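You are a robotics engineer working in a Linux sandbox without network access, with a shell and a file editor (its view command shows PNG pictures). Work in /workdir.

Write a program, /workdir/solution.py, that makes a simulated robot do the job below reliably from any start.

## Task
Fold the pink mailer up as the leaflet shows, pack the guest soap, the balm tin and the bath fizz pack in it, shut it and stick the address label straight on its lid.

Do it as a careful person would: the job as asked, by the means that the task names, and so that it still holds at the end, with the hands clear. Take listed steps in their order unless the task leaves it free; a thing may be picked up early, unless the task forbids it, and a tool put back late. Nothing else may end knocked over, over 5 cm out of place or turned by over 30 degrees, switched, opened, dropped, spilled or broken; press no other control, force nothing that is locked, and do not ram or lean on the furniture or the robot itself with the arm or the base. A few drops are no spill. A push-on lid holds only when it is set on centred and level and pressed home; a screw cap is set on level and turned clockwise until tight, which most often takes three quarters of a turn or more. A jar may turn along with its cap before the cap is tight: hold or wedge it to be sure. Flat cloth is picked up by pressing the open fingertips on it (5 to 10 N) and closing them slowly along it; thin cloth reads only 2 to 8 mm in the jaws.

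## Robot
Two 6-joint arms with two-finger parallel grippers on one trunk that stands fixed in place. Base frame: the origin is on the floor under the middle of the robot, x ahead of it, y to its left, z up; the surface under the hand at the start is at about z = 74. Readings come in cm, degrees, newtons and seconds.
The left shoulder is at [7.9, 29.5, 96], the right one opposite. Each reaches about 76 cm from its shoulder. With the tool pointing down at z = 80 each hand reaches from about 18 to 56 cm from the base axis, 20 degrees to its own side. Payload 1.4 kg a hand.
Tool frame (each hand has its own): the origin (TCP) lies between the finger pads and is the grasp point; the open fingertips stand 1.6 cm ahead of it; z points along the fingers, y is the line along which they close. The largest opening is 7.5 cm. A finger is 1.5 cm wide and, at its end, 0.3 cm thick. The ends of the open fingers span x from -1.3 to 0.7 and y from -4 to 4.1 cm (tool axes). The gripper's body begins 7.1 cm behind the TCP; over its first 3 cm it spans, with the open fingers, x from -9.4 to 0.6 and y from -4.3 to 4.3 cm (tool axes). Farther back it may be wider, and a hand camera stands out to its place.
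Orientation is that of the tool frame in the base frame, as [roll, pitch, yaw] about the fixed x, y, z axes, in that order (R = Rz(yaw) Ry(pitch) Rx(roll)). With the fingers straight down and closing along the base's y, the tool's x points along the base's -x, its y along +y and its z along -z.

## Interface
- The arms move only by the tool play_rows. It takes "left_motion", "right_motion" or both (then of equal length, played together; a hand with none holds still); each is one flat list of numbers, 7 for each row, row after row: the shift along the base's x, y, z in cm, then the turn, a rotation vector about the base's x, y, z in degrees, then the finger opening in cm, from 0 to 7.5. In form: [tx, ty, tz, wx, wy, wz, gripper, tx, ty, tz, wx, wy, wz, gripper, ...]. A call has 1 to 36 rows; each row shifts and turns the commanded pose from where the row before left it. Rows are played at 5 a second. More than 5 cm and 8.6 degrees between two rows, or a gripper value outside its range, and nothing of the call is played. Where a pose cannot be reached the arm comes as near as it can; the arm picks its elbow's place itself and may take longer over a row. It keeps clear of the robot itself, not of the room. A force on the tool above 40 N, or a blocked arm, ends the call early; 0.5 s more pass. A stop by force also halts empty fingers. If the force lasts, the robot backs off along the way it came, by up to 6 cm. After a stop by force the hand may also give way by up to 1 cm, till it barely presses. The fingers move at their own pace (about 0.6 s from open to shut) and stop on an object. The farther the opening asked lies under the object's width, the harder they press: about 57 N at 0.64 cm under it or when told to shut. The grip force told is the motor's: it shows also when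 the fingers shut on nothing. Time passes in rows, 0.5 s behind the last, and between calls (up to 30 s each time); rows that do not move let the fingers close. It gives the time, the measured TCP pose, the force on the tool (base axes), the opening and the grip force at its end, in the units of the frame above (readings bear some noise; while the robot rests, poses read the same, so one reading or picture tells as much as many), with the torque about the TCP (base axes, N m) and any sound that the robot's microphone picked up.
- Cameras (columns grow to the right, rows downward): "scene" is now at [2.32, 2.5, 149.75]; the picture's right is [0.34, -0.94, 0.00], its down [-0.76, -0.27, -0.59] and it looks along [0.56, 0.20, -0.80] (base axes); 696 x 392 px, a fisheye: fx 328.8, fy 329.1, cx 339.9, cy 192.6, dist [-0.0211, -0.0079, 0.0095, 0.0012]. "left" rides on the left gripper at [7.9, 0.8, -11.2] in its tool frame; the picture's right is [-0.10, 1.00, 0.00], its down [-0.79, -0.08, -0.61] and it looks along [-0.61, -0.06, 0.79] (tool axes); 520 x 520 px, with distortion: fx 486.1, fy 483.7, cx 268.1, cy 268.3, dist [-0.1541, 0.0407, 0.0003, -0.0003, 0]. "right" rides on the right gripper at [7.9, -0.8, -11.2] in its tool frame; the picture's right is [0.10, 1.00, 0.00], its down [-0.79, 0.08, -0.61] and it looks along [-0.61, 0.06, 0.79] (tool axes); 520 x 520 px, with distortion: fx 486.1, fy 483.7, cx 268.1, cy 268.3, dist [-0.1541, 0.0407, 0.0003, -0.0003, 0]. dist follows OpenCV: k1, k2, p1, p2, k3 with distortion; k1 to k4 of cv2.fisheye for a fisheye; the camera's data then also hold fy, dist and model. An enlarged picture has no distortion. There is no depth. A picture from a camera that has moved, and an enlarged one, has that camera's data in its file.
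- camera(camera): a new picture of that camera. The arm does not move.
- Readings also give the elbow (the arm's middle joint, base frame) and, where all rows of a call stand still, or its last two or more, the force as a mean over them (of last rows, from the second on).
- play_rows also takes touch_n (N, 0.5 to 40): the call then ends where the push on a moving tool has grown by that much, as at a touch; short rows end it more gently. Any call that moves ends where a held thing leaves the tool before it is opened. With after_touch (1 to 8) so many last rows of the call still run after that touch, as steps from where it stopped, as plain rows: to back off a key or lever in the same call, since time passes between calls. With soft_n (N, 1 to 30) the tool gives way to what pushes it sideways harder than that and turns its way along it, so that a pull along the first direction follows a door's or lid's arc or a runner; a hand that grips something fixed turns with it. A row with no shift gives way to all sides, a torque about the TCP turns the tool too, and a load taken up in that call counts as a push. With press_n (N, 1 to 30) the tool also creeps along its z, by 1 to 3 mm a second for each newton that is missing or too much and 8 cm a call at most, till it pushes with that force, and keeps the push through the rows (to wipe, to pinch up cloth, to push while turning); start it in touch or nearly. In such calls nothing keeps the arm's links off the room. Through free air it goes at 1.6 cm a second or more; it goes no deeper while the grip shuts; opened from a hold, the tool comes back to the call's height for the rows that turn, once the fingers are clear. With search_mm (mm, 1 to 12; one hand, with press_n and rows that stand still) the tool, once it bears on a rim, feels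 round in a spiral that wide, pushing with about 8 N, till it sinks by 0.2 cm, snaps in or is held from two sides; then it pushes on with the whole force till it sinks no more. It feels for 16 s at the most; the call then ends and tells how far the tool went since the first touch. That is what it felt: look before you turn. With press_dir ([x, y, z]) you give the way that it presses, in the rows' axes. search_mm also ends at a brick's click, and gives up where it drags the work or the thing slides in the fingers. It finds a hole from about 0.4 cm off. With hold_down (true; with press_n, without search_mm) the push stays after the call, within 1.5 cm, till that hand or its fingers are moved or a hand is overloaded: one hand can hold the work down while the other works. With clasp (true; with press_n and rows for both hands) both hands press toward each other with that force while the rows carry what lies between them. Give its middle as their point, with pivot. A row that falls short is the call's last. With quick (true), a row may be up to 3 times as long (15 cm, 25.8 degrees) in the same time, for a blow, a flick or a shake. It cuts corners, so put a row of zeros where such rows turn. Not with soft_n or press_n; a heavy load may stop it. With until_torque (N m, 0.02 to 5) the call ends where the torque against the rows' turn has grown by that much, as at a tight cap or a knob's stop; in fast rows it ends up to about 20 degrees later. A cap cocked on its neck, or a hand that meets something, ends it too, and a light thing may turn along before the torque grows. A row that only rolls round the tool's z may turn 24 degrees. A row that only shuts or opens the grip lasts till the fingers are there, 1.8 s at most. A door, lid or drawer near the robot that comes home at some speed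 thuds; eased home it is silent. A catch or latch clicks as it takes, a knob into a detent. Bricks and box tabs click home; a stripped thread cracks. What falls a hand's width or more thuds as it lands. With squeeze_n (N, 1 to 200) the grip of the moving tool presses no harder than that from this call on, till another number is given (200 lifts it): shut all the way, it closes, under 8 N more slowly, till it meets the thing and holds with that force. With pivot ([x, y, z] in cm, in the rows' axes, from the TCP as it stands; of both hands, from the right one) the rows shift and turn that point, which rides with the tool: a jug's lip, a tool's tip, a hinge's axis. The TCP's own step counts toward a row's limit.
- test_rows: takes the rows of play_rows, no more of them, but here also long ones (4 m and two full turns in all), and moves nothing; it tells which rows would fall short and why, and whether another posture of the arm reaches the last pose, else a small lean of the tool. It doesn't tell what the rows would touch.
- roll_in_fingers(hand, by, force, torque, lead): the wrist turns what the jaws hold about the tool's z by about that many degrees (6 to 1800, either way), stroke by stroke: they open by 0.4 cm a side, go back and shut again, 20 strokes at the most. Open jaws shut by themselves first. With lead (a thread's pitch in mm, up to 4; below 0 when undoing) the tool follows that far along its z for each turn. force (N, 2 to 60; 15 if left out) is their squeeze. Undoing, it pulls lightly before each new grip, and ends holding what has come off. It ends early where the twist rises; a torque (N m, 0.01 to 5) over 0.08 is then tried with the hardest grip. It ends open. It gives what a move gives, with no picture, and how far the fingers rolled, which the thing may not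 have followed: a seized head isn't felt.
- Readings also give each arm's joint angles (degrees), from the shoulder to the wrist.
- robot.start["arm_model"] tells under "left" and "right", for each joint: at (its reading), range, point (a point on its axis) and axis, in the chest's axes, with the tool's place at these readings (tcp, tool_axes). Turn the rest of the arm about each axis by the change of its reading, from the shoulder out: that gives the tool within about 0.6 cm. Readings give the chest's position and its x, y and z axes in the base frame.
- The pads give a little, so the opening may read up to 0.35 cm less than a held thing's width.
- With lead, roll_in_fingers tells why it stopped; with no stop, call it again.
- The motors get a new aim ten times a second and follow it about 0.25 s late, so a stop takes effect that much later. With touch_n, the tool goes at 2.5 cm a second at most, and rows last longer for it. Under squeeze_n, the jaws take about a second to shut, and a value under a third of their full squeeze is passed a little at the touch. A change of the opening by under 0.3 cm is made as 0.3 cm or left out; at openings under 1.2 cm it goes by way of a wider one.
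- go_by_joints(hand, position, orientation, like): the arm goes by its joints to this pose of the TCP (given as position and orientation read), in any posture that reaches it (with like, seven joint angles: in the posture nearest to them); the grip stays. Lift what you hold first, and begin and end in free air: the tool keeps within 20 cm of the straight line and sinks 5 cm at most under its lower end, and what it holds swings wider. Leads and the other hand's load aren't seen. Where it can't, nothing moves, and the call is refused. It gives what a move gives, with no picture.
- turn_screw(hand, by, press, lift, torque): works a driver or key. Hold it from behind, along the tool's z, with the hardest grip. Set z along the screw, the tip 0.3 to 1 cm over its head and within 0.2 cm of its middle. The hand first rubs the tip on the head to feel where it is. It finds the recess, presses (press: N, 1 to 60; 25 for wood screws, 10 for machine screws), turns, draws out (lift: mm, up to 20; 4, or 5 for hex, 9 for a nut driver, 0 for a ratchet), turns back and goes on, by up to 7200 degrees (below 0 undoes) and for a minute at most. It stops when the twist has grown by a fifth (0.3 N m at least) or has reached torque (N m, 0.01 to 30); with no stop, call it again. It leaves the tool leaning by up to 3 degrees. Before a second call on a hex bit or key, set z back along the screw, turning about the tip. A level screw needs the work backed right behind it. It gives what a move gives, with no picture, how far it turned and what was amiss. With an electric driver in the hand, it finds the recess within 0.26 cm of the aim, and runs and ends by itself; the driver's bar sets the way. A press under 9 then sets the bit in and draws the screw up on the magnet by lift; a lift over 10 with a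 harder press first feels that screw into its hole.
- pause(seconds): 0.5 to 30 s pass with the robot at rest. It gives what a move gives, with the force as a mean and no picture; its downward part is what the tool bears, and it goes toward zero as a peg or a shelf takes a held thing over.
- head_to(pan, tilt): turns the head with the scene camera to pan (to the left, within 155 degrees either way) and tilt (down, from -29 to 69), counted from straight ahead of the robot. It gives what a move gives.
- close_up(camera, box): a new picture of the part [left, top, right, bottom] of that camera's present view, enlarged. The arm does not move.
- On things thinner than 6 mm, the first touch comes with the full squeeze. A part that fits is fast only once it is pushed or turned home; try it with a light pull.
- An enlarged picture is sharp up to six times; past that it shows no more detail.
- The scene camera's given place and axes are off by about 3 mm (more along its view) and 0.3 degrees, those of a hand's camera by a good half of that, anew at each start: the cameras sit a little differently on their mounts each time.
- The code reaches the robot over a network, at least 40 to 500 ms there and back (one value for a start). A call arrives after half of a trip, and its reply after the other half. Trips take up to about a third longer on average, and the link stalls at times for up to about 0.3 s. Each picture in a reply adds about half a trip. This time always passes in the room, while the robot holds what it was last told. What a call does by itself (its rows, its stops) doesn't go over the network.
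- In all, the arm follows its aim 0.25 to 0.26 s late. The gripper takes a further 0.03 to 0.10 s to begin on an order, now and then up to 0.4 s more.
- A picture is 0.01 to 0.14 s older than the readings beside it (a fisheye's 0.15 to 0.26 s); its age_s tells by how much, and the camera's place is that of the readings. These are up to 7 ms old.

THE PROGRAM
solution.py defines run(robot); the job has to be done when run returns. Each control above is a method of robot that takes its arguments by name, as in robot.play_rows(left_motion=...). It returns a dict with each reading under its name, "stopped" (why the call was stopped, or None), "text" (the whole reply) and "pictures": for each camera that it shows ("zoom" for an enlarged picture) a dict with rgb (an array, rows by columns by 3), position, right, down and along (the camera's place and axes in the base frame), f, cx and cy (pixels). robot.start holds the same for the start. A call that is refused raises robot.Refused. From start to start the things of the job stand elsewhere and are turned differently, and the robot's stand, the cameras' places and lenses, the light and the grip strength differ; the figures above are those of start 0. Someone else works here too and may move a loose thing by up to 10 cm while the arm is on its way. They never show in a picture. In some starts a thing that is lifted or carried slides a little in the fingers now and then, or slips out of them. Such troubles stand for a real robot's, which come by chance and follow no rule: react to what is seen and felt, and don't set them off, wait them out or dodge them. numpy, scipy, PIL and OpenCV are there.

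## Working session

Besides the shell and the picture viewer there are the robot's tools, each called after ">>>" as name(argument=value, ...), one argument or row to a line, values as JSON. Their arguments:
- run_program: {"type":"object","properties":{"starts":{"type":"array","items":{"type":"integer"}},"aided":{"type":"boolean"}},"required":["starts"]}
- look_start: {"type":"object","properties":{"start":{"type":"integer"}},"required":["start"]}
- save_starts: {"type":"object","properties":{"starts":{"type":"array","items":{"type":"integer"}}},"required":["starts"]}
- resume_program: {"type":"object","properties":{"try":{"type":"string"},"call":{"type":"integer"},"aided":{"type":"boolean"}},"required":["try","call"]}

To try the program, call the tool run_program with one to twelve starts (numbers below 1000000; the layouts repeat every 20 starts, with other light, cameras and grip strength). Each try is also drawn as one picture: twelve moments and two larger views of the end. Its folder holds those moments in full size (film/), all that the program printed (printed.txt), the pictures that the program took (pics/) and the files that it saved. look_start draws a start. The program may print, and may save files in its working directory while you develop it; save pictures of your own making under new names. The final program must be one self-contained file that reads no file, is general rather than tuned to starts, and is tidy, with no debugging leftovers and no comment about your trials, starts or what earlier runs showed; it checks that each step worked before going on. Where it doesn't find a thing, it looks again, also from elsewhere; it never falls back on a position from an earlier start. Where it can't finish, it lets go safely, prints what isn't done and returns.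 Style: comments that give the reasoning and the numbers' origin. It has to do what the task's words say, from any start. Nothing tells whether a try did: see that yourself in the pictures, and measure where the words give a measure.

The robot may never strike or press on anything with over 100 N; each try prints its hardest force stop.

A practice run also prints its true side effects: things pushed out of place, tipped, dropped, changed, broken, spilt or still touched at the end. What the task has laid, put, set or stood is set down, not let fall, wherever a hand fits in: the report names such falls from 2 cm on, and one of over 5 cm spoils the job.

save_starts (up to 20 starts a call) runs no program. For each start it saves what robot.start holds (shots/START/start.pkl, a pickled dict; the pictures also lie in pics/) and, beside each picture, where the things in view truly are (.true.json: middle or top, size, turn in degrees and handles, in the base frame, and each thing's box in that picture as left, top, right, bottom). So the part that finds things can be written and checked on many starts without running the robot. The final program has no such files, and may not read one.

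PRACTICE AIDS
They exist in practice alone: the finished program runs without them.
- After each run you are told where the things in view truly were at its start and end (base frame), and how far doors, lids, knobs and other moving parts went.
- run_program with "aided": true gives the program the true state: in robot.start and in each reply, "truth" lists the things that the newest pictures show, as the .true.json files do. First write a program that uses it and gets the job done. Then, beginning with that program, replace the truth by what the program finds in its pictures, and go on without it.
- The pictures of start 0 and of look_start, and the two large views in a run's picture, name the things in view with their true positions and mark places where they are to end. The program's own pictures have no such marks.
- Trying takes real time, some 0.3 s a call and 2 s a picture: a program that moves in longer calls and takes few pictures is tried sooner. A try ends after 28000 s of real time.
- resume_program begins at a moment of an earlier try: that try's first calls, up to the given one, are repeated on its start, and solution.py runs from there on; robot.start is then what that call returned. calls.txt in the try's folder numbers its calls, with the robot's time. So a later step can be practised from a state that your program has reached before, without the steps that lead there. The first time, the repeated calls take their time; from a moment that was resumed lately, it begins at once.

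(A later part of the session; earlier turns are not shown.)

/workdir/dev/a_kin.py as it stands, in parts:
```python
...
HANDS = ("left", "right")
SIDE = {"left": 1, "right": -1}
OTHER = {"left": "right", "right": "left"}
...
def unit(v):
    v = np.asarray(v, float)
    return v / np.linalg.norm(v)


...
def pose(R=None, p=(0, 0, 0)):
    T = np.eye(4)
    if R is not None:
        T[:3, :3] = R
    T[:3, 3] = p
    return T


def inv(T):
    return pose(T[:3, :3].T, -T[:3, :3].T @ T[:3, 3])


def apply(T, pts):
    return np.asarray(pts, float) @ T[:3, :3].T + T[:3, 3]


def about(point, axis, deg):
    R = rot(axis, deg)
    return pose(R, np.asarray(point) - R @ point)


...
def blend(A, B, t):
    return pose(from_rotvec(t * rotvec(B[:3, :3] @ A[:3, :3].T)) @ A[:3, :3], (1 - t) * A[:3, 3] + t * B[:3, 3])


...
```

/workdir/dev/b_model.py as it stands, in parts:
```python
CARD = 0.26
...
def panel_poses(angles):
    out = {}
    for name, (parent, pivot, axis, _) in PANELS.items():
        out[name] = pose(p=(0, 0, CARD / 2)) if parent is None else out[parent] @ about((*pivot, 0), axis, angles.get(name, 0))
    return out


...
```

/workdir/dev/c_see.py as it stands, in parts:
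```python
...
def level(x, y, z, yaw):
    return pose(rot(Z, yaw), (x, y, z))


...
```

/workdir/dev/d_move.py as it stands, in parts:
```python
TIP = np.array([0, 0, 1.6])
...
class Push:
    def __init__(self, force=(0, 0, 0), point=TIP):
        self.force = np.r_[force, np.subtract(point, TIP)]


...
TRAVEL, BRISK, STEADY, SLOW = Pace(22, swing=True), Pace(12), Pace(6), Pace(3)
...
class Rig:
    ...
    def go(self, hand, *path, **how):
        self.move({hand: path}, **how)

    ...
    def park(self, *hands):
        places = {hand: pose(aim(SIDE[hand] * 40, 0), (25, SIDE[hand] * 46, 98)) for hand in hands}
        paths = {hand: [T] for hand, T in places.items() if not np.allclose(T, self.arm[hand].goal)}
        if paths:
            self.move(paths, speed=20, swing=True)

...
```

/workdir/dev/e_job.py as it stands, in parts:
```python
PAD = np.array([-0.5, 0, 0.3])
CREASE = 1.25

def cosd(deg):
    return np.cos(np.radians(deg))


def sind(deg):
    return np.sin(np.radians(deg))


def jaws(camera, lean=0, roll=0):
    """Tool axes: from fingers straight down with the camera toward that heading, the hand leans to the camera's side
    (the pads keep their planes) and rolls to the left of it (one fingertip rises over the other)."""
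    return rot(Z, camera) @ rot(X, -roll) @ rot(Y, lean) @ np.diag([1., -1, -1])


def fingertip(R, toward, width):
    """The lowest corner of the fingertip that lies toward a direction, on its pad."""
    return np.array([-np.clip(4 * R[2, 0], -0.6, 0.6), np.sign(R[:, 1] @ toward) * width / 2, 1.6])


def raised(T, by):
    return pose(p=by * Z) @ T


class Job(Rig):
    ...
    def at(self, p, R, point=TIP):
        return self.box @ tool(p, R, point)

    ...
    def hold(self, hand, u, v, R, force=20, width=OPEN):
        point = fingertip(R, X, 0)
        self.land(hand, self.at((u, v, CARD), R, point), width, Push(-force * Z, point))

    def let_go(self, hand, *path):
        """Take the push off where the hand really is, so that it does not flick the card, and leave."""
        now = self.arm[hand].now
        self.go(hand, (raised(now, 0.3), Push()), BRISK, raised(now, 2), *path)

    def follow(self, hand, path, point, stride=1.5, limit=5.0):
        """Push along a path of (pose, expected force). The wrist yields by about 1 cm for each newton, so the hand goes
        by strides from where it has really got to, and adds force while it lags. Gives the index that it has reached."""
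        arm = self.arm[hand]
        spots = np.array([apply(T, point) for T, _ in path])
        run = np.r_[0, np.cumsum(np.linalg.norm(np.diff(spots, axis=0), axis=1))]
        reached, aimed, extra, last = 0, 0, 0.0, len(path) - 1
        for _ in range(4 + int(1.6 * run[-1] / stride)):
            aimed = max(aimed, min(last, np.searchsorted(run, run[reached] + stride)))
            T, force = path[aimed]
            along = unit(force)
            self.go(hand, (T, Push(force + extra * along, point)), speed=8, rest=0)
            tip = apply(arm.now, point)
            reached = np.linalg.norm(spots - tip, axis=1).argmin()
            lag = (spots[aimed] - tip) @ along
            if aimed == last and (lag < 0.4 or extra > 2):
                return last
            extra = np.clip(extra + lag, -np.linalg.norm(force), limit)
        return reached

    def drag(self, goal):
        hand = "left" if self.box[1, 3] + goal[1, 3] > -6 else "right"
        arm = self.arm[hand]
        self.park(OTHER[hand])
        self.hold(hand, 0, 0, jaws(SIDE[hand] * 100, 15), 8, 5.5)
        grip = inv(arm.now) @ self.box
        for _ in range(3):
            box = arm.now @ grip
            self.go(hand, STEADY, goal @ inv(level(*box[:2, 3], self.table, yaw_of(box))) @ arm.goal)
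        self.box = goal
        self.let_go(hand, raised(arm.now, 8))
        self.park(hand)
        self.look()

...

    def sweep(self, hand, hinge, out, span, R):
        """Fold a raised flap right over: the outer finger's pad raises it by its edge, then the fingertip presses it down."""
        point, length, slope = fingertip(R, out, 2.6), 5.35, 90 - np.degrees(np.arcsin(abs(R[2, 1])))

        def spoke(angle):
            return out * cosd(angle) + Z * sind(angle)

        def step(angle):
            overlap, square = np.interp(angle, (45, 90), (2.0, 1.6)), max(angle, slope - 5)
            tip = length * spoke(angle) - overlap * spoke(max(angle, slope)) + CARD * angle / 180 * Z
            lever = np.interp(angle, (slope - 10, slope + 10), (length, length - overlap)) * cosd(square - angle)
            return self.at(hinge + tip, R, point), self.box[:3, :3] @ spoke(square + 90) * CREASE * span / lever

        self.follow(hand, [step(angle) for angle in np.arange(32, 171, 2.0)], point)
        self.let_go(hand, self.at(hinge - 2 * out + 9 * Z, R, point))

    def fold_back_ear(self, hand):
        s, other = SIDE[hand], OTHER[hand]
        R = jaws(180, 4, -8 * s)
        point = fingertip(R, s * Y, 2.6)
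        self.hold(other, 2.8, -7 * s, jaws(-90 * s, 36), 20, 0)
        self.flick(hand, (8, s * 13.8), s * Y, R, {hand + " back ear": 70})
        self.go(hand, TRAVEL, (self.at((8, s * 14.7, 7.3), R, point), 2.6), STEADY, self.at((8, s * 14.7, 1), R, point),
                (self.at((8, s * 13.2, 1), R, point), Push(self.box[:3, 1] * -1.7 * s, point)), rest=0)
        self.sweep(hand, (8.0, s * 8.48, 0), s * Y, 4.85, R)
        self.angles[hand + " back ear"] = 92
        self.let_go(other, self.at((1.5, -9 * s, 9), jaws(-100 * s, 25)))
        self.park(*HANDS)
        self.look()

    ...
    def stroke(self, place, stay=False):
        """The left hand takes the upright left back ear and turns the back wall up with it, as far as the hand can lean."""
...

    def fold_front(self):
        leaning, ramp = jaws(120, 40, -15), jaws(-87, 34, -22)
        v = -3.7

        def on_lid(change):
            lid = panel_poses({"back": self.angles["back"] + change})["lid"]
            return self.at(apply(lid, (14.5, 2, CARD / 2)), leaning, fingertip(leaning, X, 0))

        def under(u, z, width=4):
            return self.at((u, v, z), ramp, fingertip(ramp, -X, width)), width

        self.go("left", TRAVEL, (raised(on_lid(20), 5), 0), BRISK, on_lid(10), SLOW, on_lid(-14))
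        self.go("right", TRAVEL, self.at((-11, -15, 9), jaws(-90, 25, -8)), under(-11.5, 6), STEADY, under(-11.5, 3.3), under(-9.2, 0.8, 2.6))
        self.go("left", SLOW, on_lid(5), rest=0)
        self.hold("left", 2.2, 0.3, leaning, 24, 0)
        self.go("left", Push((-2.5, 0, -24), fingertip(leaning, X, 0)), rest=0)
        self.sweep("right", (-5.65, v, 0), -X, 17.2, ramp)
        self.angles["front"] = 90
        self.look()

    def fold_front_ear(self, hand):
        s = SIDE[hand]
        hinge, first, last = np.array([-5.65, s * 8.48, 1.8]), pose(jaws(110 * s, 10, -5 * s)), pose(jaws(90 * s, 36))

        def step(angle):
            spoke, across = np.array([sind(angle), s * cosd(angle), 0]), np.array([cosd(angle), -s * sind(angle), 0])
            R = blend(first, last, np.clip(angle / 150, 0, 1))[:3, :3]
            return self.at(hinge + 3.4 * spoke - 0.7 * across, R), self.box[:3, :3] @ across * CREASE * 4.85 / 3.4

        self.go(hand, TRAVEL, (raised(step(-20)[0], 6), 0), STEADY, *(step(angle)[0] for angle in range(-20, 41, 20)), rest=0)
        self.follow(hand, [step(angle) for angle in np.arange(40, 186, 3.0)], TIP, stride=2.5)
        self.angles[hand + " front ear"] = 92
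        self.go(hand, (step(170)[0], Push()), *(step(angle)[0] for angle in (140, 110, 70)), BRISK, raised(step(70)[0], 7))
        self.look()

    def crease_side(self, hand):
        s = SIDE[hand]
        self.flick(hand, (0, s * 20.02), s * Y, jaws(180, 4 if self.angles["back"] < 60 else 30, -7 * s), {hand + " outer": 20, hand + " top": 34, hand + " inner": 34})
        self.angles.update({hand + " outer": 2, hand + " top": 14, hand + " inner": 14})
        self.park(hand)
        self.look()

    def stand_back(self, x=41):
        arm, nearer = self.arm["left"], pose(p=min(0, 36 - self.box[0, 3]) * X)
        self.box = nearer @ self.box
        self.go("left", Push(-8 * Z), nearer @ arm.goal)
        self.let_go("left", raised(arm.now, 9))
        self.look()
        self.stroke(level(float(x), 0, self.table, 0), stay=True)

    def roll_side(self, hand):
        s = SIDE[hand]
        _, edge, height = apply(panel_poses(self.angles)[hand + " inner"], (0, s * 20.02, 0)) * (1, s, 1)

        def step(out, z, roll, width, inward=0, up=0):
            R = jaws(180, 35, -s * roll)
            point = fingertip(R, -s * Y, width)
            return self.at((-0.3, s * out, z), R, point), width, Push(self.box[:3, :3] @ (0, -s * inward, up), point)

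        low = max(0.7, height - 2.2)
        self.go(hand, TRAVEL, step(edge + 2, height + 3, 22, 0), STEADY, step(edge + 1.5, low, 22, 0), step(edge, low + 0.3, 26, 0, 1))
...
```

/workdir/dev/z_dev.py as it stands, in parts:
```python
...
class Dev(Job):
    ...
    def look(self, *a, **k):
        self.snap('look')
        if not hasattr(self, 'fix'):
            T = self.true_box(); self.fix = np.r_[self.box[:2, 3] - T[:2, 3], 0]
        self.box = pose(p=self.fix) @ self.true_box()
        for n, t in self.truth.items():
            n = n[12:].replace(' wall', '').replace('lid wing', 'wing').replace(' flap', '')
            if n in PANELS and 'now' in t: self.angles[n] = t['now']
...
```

View /workdir/pics/m.png

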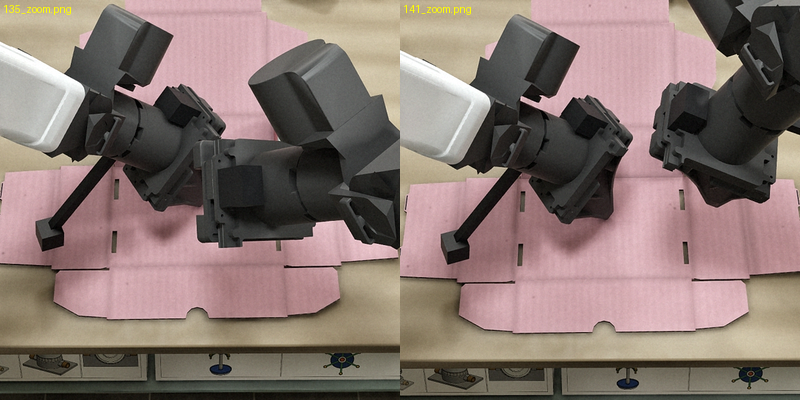

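```bash
cd /workdir && python3 - <<'E'
s=open('dev/e_job.py').read()
a=s.index("    def follow("); b=s.index("    def drag(")
s=s[:a]+'''    def follow(self, hand, path, stride=1.5, limit=5.0):
        """Push along a path of (pose, opening, push). The wrist yields by about 1 cm for each newton, so the hand goes
        by strides from where it has really got to, and adds force while it lags. Gives the index that it has reached."""
        arm = self.arm[hand]
        spots = np.array([apply(T, push.point) for T, _, push in path])
        run = np.r_[0, np.cumsum(np.linalg.norm(np.diff(spots, axis=0), axis=1))]
        reached, aimed, extra, last = 0, 0, 0.0, len(path) - 1
        for _ in range(5 + int(1.6 * run[-1] / stride)):
            T, width, push = path[aimed]
            along = unit(push.force[:3])
            self.go(hand, (T, width, Push(push.force[:3] + extra * along, push.point)), speed=8, rest=0)
            tip = apply(arm.now, push.point)
            reached = np.linalg.norm(spots - tip, axis=1).argmin()
            lag = (spots[aimed] - tip) @ along
            if aimed == last and (lag < 0.4 or extra > 2):
                return last
            extra = np.clip(extra + lag, -0.8 * np.linalg.norm(push.force[:3]), limit)
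            aimed = max(aimed, min(last, np.searchsorted(run, run[reached] + stride)))
        return reached

'''+s[b:]
a=s.index("    def sweep("); b=s.index("    def fold_back_ear(")
s=s[:a]+'''    def sweep(self, hand, hinge, out, span, attitude):
        """Fold a raised flap right over: the outer finger's pad raises it by its edge, then the fingertip presses it down.
        attitude gives the tool's axes and the opening for each angle of the flap."""
        def spoke(angle):
            return out * cosd(angle) + Z * sind(angle)

        def step(angle):
            R, width = attitude(angle)
            point, length, slope = fingertip(R, out, width), 5.35, 90 - np.degrees(np.arcsin(abs(R[2, 1])))
            overlap, square = np.interp(angle, (20, 45, 90), (1.3, 2.2, 1.6)), max(angle, min(80, slope + 10))
            tip = length * spoke(angle) - overlap * spoke(max(angle, slope)) + CARD * angle / 180 * Z
            lever = np.interp(angle, (slope - 10, slope + 10), (length, length - overlap)) * cosd(square - angle)
            return self.at(hinge + tip, R, point), width, Push(self.box[:3, :3] @ spoke(square + 90) * CREASE * span / lever, point)

        path = [step(angle) for angle in np.arange(22, 171, 2.0)]
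        self.follow(hand, path)
        self.let_go(hand, raised(path[-1][0], 8))

'''+s[b:]
s=s.replace(""", self.at((8, s * 14.7, 1), R, point),
                (self.at((8, s * 13.2, 1), R, point), Push(self.box[:3, 1] * -1.7 * s, point)), rest=0)""",""", self.at((8, s * 14.7, 0.8), R, point), rest=0)""")
s=s.replace("4.85, R)","4.85, lambda angle: (R, 2.6))")
a=s.index("    def fold_front("); b=s.index("    def fold_front_ear(")
s=s[:a]+'''    def fold_front(self):
        leaning, hinge = jaws(120, 40, -15), np.array([-5.65, -3.7, 0])

        def attitude(angle):
            lean, roll, width = (np.interp(angle, (55, 135), ends) for ends in ((8, 34), (-30, -22), (5, 2)))
            return jaws(-87, lean, roll), width

        def on_lid(change):
            lid = panel_poses({"back": self.angles["back"] + change})["lid"]
            return self.at(apply(lid, (14.5, 2, CARD / 2)), leaning, fingertip(leaning, X, 0))

        def under(u, z):
            R, width = attitude(0)
            return self.at((u, hinge[1], z), R, fingertip(R, -X, width)), width

        self.go("left", TRAVEL, (raised(on_lid(20), 5), 0), BRISK, on_lid(10), SLOW, on_lid(-13))
        self.go("right", TRAVEL, self.at((-11, -15, 9), jaws(-90, 25, -8)), under(-11.5, 6), STEADY, under(-11.5, 3), under(-9.4, 0.8))
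        self.go("left", SLOW, on_lid(5), rest=0)
        self.hold("left", 2.2, 0.3, leaning, 24, 0)
        self.sweep("right", hinge, -X, 17.2, attitude)
        self.angles["front"] = 90
        self.look()

'''+s[b:]
s=s.replace("R), self.box[:3, :3] @ across * CREASE * 4.85 / 3.4","R), 0, Push(self.box[:3, :3] @ across * CREASE * 4.85 / 3.4)").replace(", TIP, stride=2.5)",", stride=2.5)")
s=s.replace("CREASE = 1.25","CREASE = 1.35")
open('dev/e_job.py','w').write(s)
s=open('dev/d_move.py').read()
s=s.replace("        self.force = np.r_[force, np.subtract(point, TIP)]","        self.force, self.point = np.r_[force, np.subtract(point, TIP)], point")
open('dev/d_move.py','w').write(s)
E
./B "x_v fold_front" 052_start11/ck_crease_back.pkl
```

```text
(40.2, -1, 3) x_v t=216 
   fold_front t=247 hands=2.1[6, 5]@101 cmd hands=0.3[12, 5]@94 cmd trunk=1.8[6]@89 trunk=1.7[6]@89 card=-1.1[0, 3]@88
resume at call 87
```

```bash
cd /workdir && sed -i 's/((8, 34), (-30, -22), (5, 2))/((14, 34), (-29, -22), (5, 2))/' dev/e_job.py; ./B "x_v fold_front" 052_start11/ck_crease_back.pkl
```

```text
(40.2, -1, 3) x_v t=216 
   fold_front t=246 hands=2.1[6, 5]@101 cmd hands=1.2[12, 5]@94 cmd trunk=1.7[6]@89 trunk=1.6[4]@89 card=-1.1[0, 3]@88
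resume at call 87
```

>>> resume_program(
  try="052_start11",
  call=87,
  aided=true,
)

```text
start 11: the program ran to its end; ended at 245 s after 16 calls; force stops 0; side effects: gift box is still touched; picture: runs/067_start11/film.png
truly, at the start (base frame, cm): pink mailer middle [33.3, 1.5, 74.1], turned -95.0 degrees; guest soap middle [45.3, 34.4, 75.9], turned -127.0 degrees; pink mailer inside top [33.7, 1.5, 74.3], turned -95.0 degrees; balm tin middle [51.6, 29.7, 75.8], turned -127.0 degrees; bath fizz pack middle [57.8, 25.0, 76.0], turned -127.0 degrees; address label middle [50.7, -42.9, 81.5], turned -78.0 degrees; pink mailer right outer wall middle [32.3, -9.9, 74.1], turned to -0.0 degrees (shut 90.0, open 0.0); pink mailer right wall top middle [32.1, -12.9, 74.1], turned to 0.0 degrees (shut 90.0, open 0.0); pink mailer right inner wall middle [31.8, -15.8, 74.1], turned to 0.0 degrees (shut 90.0, open 0.0); pink mailer right front ear middle [24.2, -8.7, 74.1], turned to -0.0 degrees (shut 90.0, open 0.0); pink mailer right back ear middle [40.5, -10.1, 74.1], turned to 0.0 degrees (shut 90.0, open 0.0); pink mailer front wall middle [25.1, 2.3, 74.1], turned to -0.0 degrees (shut 90.0, open 0.0); pink mailer back wall middle [41.6, 0.8, 74.1], turned to -0.0 degrees (shut 90.0, open 0.0); pink mailer right lid wing middle [49.0, -9.5, 74.1], turned to 0.0 degrees (shut 90.0, open 0.0); pink mailer lid middle [49.7, 0.1, 74.1], turned to -0.0 degrees (shut 90.0, open 0.0); pink mailer left outer wall middle [34.3, 13.0, 74.1], turned to -0.0 degrees (shut 90.0, open 0.0)
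truly, at the end (base frame, cm): pink mailer middle [37.3, -0.9, 74.1], turned -90.0 degrees; pink mailer inside top [37.7, -0.9, 74.3], turned -90.0 degrees; bath fizz pack middle [57.8, 25.0, 76.0], turned -127.0 degrees; address label middle [50.7, -42.9, 81.5], turned -78.0 degrees; pink mailer back wall middle [45.1, -0.9, 75.7], turned to 34.8 degrees (shut 90.0, open 0.0); pink mailer front wall middle [31.4, -0.9, 76.8], turned to 84.6 degrees (shut 90.0, open 0.0); pink mailer left back ear middle [43.5, 7.8, 77.6], turned to 86.5 degrees (shut 90.0, open 0.0); pink mailer left outer wall middle [37.2, 10.6, 74.2], turned to 0.0 degrees (shut 90.0, open 0.0); pink mailer right front ear middle [30.0, -11.4, 76.5], turned to -35.5 degrees (shut 90.0, open 0.0); pink mailer right outer wall middle [37.3, -12.4, 74.1], turned to -0.0 degrees (shut 90.0, open 0.0); pink mailer lid middle [51.8, -0.8, 80.3], turned to -0.5 degrees (shut 90.0, open 0.0); pink mailer left front ear middle [29.9, 9.6, 76.5], turned to -35.5 degrees (shut 90.0, open 0.0); pink mailer left wall top middle [37.2, 13.6, 74.2], turned to 0.0 degrees (shut 90.0, open 0.0); pink mailer right wall top middle [37.4, -15.4, 74.2], turned to 0.3 degrees (shut 90.0, open 0.0); pink mailer left lid wing middle [51.9, 8.8, 80.3], turned to 0.1 degrees (shut 90.0, open 0.0); pink mailer right lid wing middle [52.0, -10.4, 80.3], turned to 0.0 degrees (shut 90.0, open 0.0)
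truly, parts that move: pink mailer right outer wall turns from 90 (shut) to 0 (open) degrees: -0 at the start, -0 to 1 on the way, -0 at the end; pink mailer right wall top turns from 90 (shut) to 0 (open) degrees: 0 at the start, 0 to 0.3 on the way, 0.3 at the end; pink mailer right inner wall turns from 90 (shut) to 0 (open) degrees: 0 at the start, 0 to 0.1 on the way, 0.1 at the end; pink mailer right front ear turns from 90 (shut) to 0 (open) degrees: -0 at the start, -74.5 to 0.7 on the way, -35.5 at the end; pink mailer right back ear turns from 90 (shut) to 0 (open) degrees: 0 at the start, 0 to 91.4 on the way, 91.4 at the end; pink mailer front wall turns from 90 (shut) to 0 (open) degrees: -0 at the start, -0 to 159.9 on the way, 84.6 at the end; pink mailer back wall turns from 90 (shut) to 0 (open) degrees: -0 at the start, -0 to 36 on the way, 34.8 at the end; pink mailer right lid wing turns from 90 (shut) to 0 (open) degrees: 0 at the start, 0 to 0 on the way, 0 at the end
```

```bash
cd /workdir && ./L 2 2 400 | sed 's/LBe.8.//; s/RBe.9.//'
```

```text
runs/067_start11
== x_v done: call 87 t 215.8
88 l[14. 1.6 4.5] e[-0.1 -0.1 0.4] r[0 0 0] f[ 0.1 0. -0.4] w0.0/41 box[ 0.5 -0.4 1.2] 0/11 B=35  
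89 r[-7.5 -2.9 2. ] e[-0.1 0.1 -0.1] r[0 0 0] f[ 1.9 0.3 -3.1] w5.0/0 box[ 0.5 -0.4 1.2] 0/10 B=35  
90 l[12.6 1.7 6. ] e[ 0. 0.1 -0.4] r[0 0 0] f[ 0.2 -0.4 -0.3] w0.0/42 box[ 0.5 -0.4 1. ] 0/9 B=35  
91 l[ 1.5 0.4 -0.2] e[-0.7 0.1 -0.5] r[ 0 1 -1] f[ 0.6 1.2 -21.6] w0.0/41 box[ 0.4 -0.3 0.4] 0/2 B=35 F=14  
92 r[-9.3 -3.5 0.9] e[0.6 0.2 0.1] r[ 0 -1 0] f[ 5. -0.2 2.2] w5.1/3 box[ 0.4 -0.3 0.4] 0/2 B=35 F=19  
93 r[-8.8 -3.6 1.7] e[-0.5 0.1 -0.3] r[0 0 0] f[ 6.6 0.1 -3.2] w5.1/2 box[ 0.4 -0.3 0.1] 0/0 B=35 F=38  
94 r[-7.7 -3.6 2.8] e[-0. 0.1 0.1] r[0 0 0] f[ 5.7 0.1 -0.7] w5.1/2 box[ 0.4 -0.3 0.1] 0/0 B=35 F=54  
95 r[-6.4 -3.5 3.5] e[ 0. 0.2 -0.1] r[ 0 0 -1] f[ 7.7 0.5 -2. ] w4.1/3 box[ 0.4 -0.3 0.1] 0/0 B=35 F=74  
96 r[-5.1 -3.6 3.6] e[-0.2 0.1 -0.2] r[0 0 0] f[ 6.4 -0.3 -1.3] w3.2/2 box[ 0.4 -0.3 0.1] 0/0 B=35 F=98  
97 r[-3.6 -3.6 3.2] e[-0. 0.1 -0.1] r[0 0 0] f[ 4.8 -0.8 -1.9] w2.4/1 box[ 0.4 -0.3 0.1] 0/0 B=35 F=126  
98 r[-3. -3.7 2.3] e[-0.5 0. 0.1] r[0 1 0] f[ 6.1 2. -9.6] w2.0/1 box[ 0.4 -0.3 0.1] 0/0 B=35 F=142  LFe=-15  RFe=-15
99 r[-2.9 -3.6 2. ] e[-0.9 0.1 0.8] r[1 2 0] f[ 8.9 6.2 -19.4] w2.0/1 box[ 0.4 -0.3 0.1] 0/0 B=35 F=147  LFe=-25  RFe=-25
100 r[-2.8 -3.6 1.7] e[-0.8 0.1 0.8] r[1 2 0] f[ 8.5 6.3 -20.9] w2.0/0 box[ 0.4 -0.3 0.1] 0/0 B=35 F=153  LFe=-47  RFe=-47
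101 r[-2.6 -3.5 1.4] e[-0.6 0.2 0.5] r[1 1 1] f[ 6.9 4.6 -18.9] w2.0/0 box[ 0.4 -0.3 0.1] 0/0 B=35 F=160  LFe=-74  RFe=-74
102 r[-1. -2.9 10. ] e[0.2 0.3 0.4] r[ 1 -1 0] f[ 0.5 0.3 -1.3] w2.0/0 box[ 0.4 -0.3 0.1] 0/0 B=35 F=85  LFe=-36  RFe=-36
103 snap look 139 box[ 0.4 -0.3 0.1] 0/0 B=35 F=85  LFe=-36  RFe=-36
== fold_front done: call 103 t 245.3
```

```bash
cd /workdir
python3 - <<'E'
s=open('dev/e_job.py').read()
s=s.replace("np.arange(22, 171, 2.0)","np.arange(22, end + 1, 2.0)").replace("span, attitude):","span, attitude, end):").replace("(R, 2.6))","(R, 2.6), 170)").replace("17.2, attitude)","17.2, attitude, 176)")
s=s.replace("""        self.angles["front"] = 90
        self.look()
""","""        self.angles.update({"front": 90, "left front ear": -36, "right front ear": -36})
        self.park("right")
        self.let_go("left", raised(self.arm["left"].now, 9))
        self.park("left")
        self.look()
""")
a=s.index("    def fold_front_ear(")
s=s[:a]+'''    def fold_front_ear(self, hand):
        s, other = SIDE[hand], OTHER[hand]
        hinge, first, last = np.array([-5.65, s * 8.48, 1.8]), pose(jaws(110 * s, 10, -5 * s)), pose(jaws(90 * s, 36))

        def step(angle):
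            spoke, across = np.array([sind(angle), s * cosd(angle), 0]), np.array([cosd(angle), -s * sind(angle), 0])
            R = blend(first, last, np.clip(angle / 150, 0, 1))[:3, :3]
            return self.at(hinge + 3.4 * spoke - 0.7 * across, R), 0, Push(self.box[:3, :3] @ across * CREASE * 4.85 / 3.4)

        self.hold(other, 1, -3.5 * s, jaws(-115 * s, 36, 8 * s), 20, 0)
        start = self.angles[hand + " front ear"] - 25
        self.go(hand, TRAVEL, (raised(step(start)[0], 6), 0), STEADY, *(step(angle)[0] for angle in np.linspace(start, 40, 6)), rest=0)
        self.follow(hand, [step(angle) for angle in np.arange(40, 186, 3.0)], stride=2.5)
        self.angles[hand + " front ear"] = 92
        self.go(hand, (step(170)[0], Push()), *(step(angle)[0] for angle in (140, 110, 70)), BRISK, raised(step(70)[0], 7))
        self.let_go(other, raised(self.arm[other].now, 9))
        self.park(*HANDS)
        self.look()

    def stand_back(self, x=41):
        self.stroke(level(float(x), 0, self.table, 0), stay=True)

    def crease_sides(self):
        """The hand that holds the box rocks it onto each side flap in turn: the table starts their creases."""
        grip = inv(self.box) @ self.arm["left"].goal
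        for hand, s in SIDE.items():
            self.go("left", Push(-4 * Z, PAD), *(self.box @ about((0, 9 * s, 0), X, -s * tilt) @ grip for tilt in (15, 30, 45, 30, 15, 0)))
            self.angles[hand + " outer"] = 22
        self.go("left", Push(-20 * Z, PAD))
        self.look()

    def roll_side(self, hand):
        s = SIDE[hand]
        _, edge, height = apply(panel_poses(self.angles)[hand + " inner"], (0, s * 20.02, 0)) * (1, s, 1)

        def step(out, z, roll, width, inward=0, up=0):
            R = jaws(180, 35, -s * roll)
            point = fingertip(R, -s * Y, width)
            return self.at((-0.3, s * out, z), R, point), width, Push(self.box[:3, :3] @ (0, -s * inward, up), point)

        low = max(0.8, height - 2.4)
        self.go(hand, TRAVEL, step(edge + 1.8, height + 3, 22, 0), STEADY, step(edge + 1.2, low + 1, 25, 0), step(edge, low, 28, 0))
        marks = np.array([(edge - 1, low, 28, 0, 2, 0.5), (16.3, 5.4, 28, 0, 1.6, 0.6), (13.2, 8.1, 25, 2, 1.5, 0.6), (9.5, 9.4, 22, 4, 2.5, 0), (7.5, 9.5, 20, 5, 3.2, -1),
                          (5.6, 8.3, 17, 5.4, 2.6, -2.4), (4.7, 6, 12, 5.2, 2, -3.4), (5, 4.3, 8, 4.3, 2.5, -3.5), (6, 2.8, 3, 3, 3, -3), (7.3, 2, 0, 1.7, 3, -2)])
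        self.follow(hand, [step(*(a + t * (b - a))) for a, b in zip(marks, marks[1:]) for t in np.linspace(0.125, 1, 8)], stride=2, limit=2)
        self.go(hand, step(8.5, 2, 0, 0, 2, -3), 0, 0)
        self.angles.update({hand + " outer": 90, hand + " top": 90, hand + " inner": 90})
        self.look()
'''
open('dev/e_job.py','w').write(s)
E
./B "fold_front x_v fold_front_ear:right x_q fold_front_ear:left stand_back x_v crease_sides roll_side:right" 052_start11/ck_crease_back.pkl
```

```text
(40.2, -1, 3) fold_front t=258 hands=2.0[6, 5]@101 cmd hands=1.2[12, 5]@94 cmd trunk=1.7[6]@89 trunk=1.6[4]@89 card=-1.1[0, 3]@88
   x_v t=258 
   fold_front_ear:right t=291 hands=1.5[6, 5]@114 card=-1.1[0, 14]@114 stuff=1.8[9, 0]@110
   x_q t=291 
   fold_front_ear:left t=325 hands=1.5[4, 6]@127 card=-1.1[1, 8]@127
   stand_back t=337 cmd trunk=3.7[9]@133 card=-0.5[1, 8]@133
   x_v t=337 
   crease_sides t=351 cmd trunk=1.7[9]@136 table=1.0[9]@134 card=-0.5[1, 8]@134
   roll_side:right t=370 hands=2.2[11, 11]@151 card=-0.3[0, 14]@152 stuff=-1.4[6, 0]@137
resume at call 87
```

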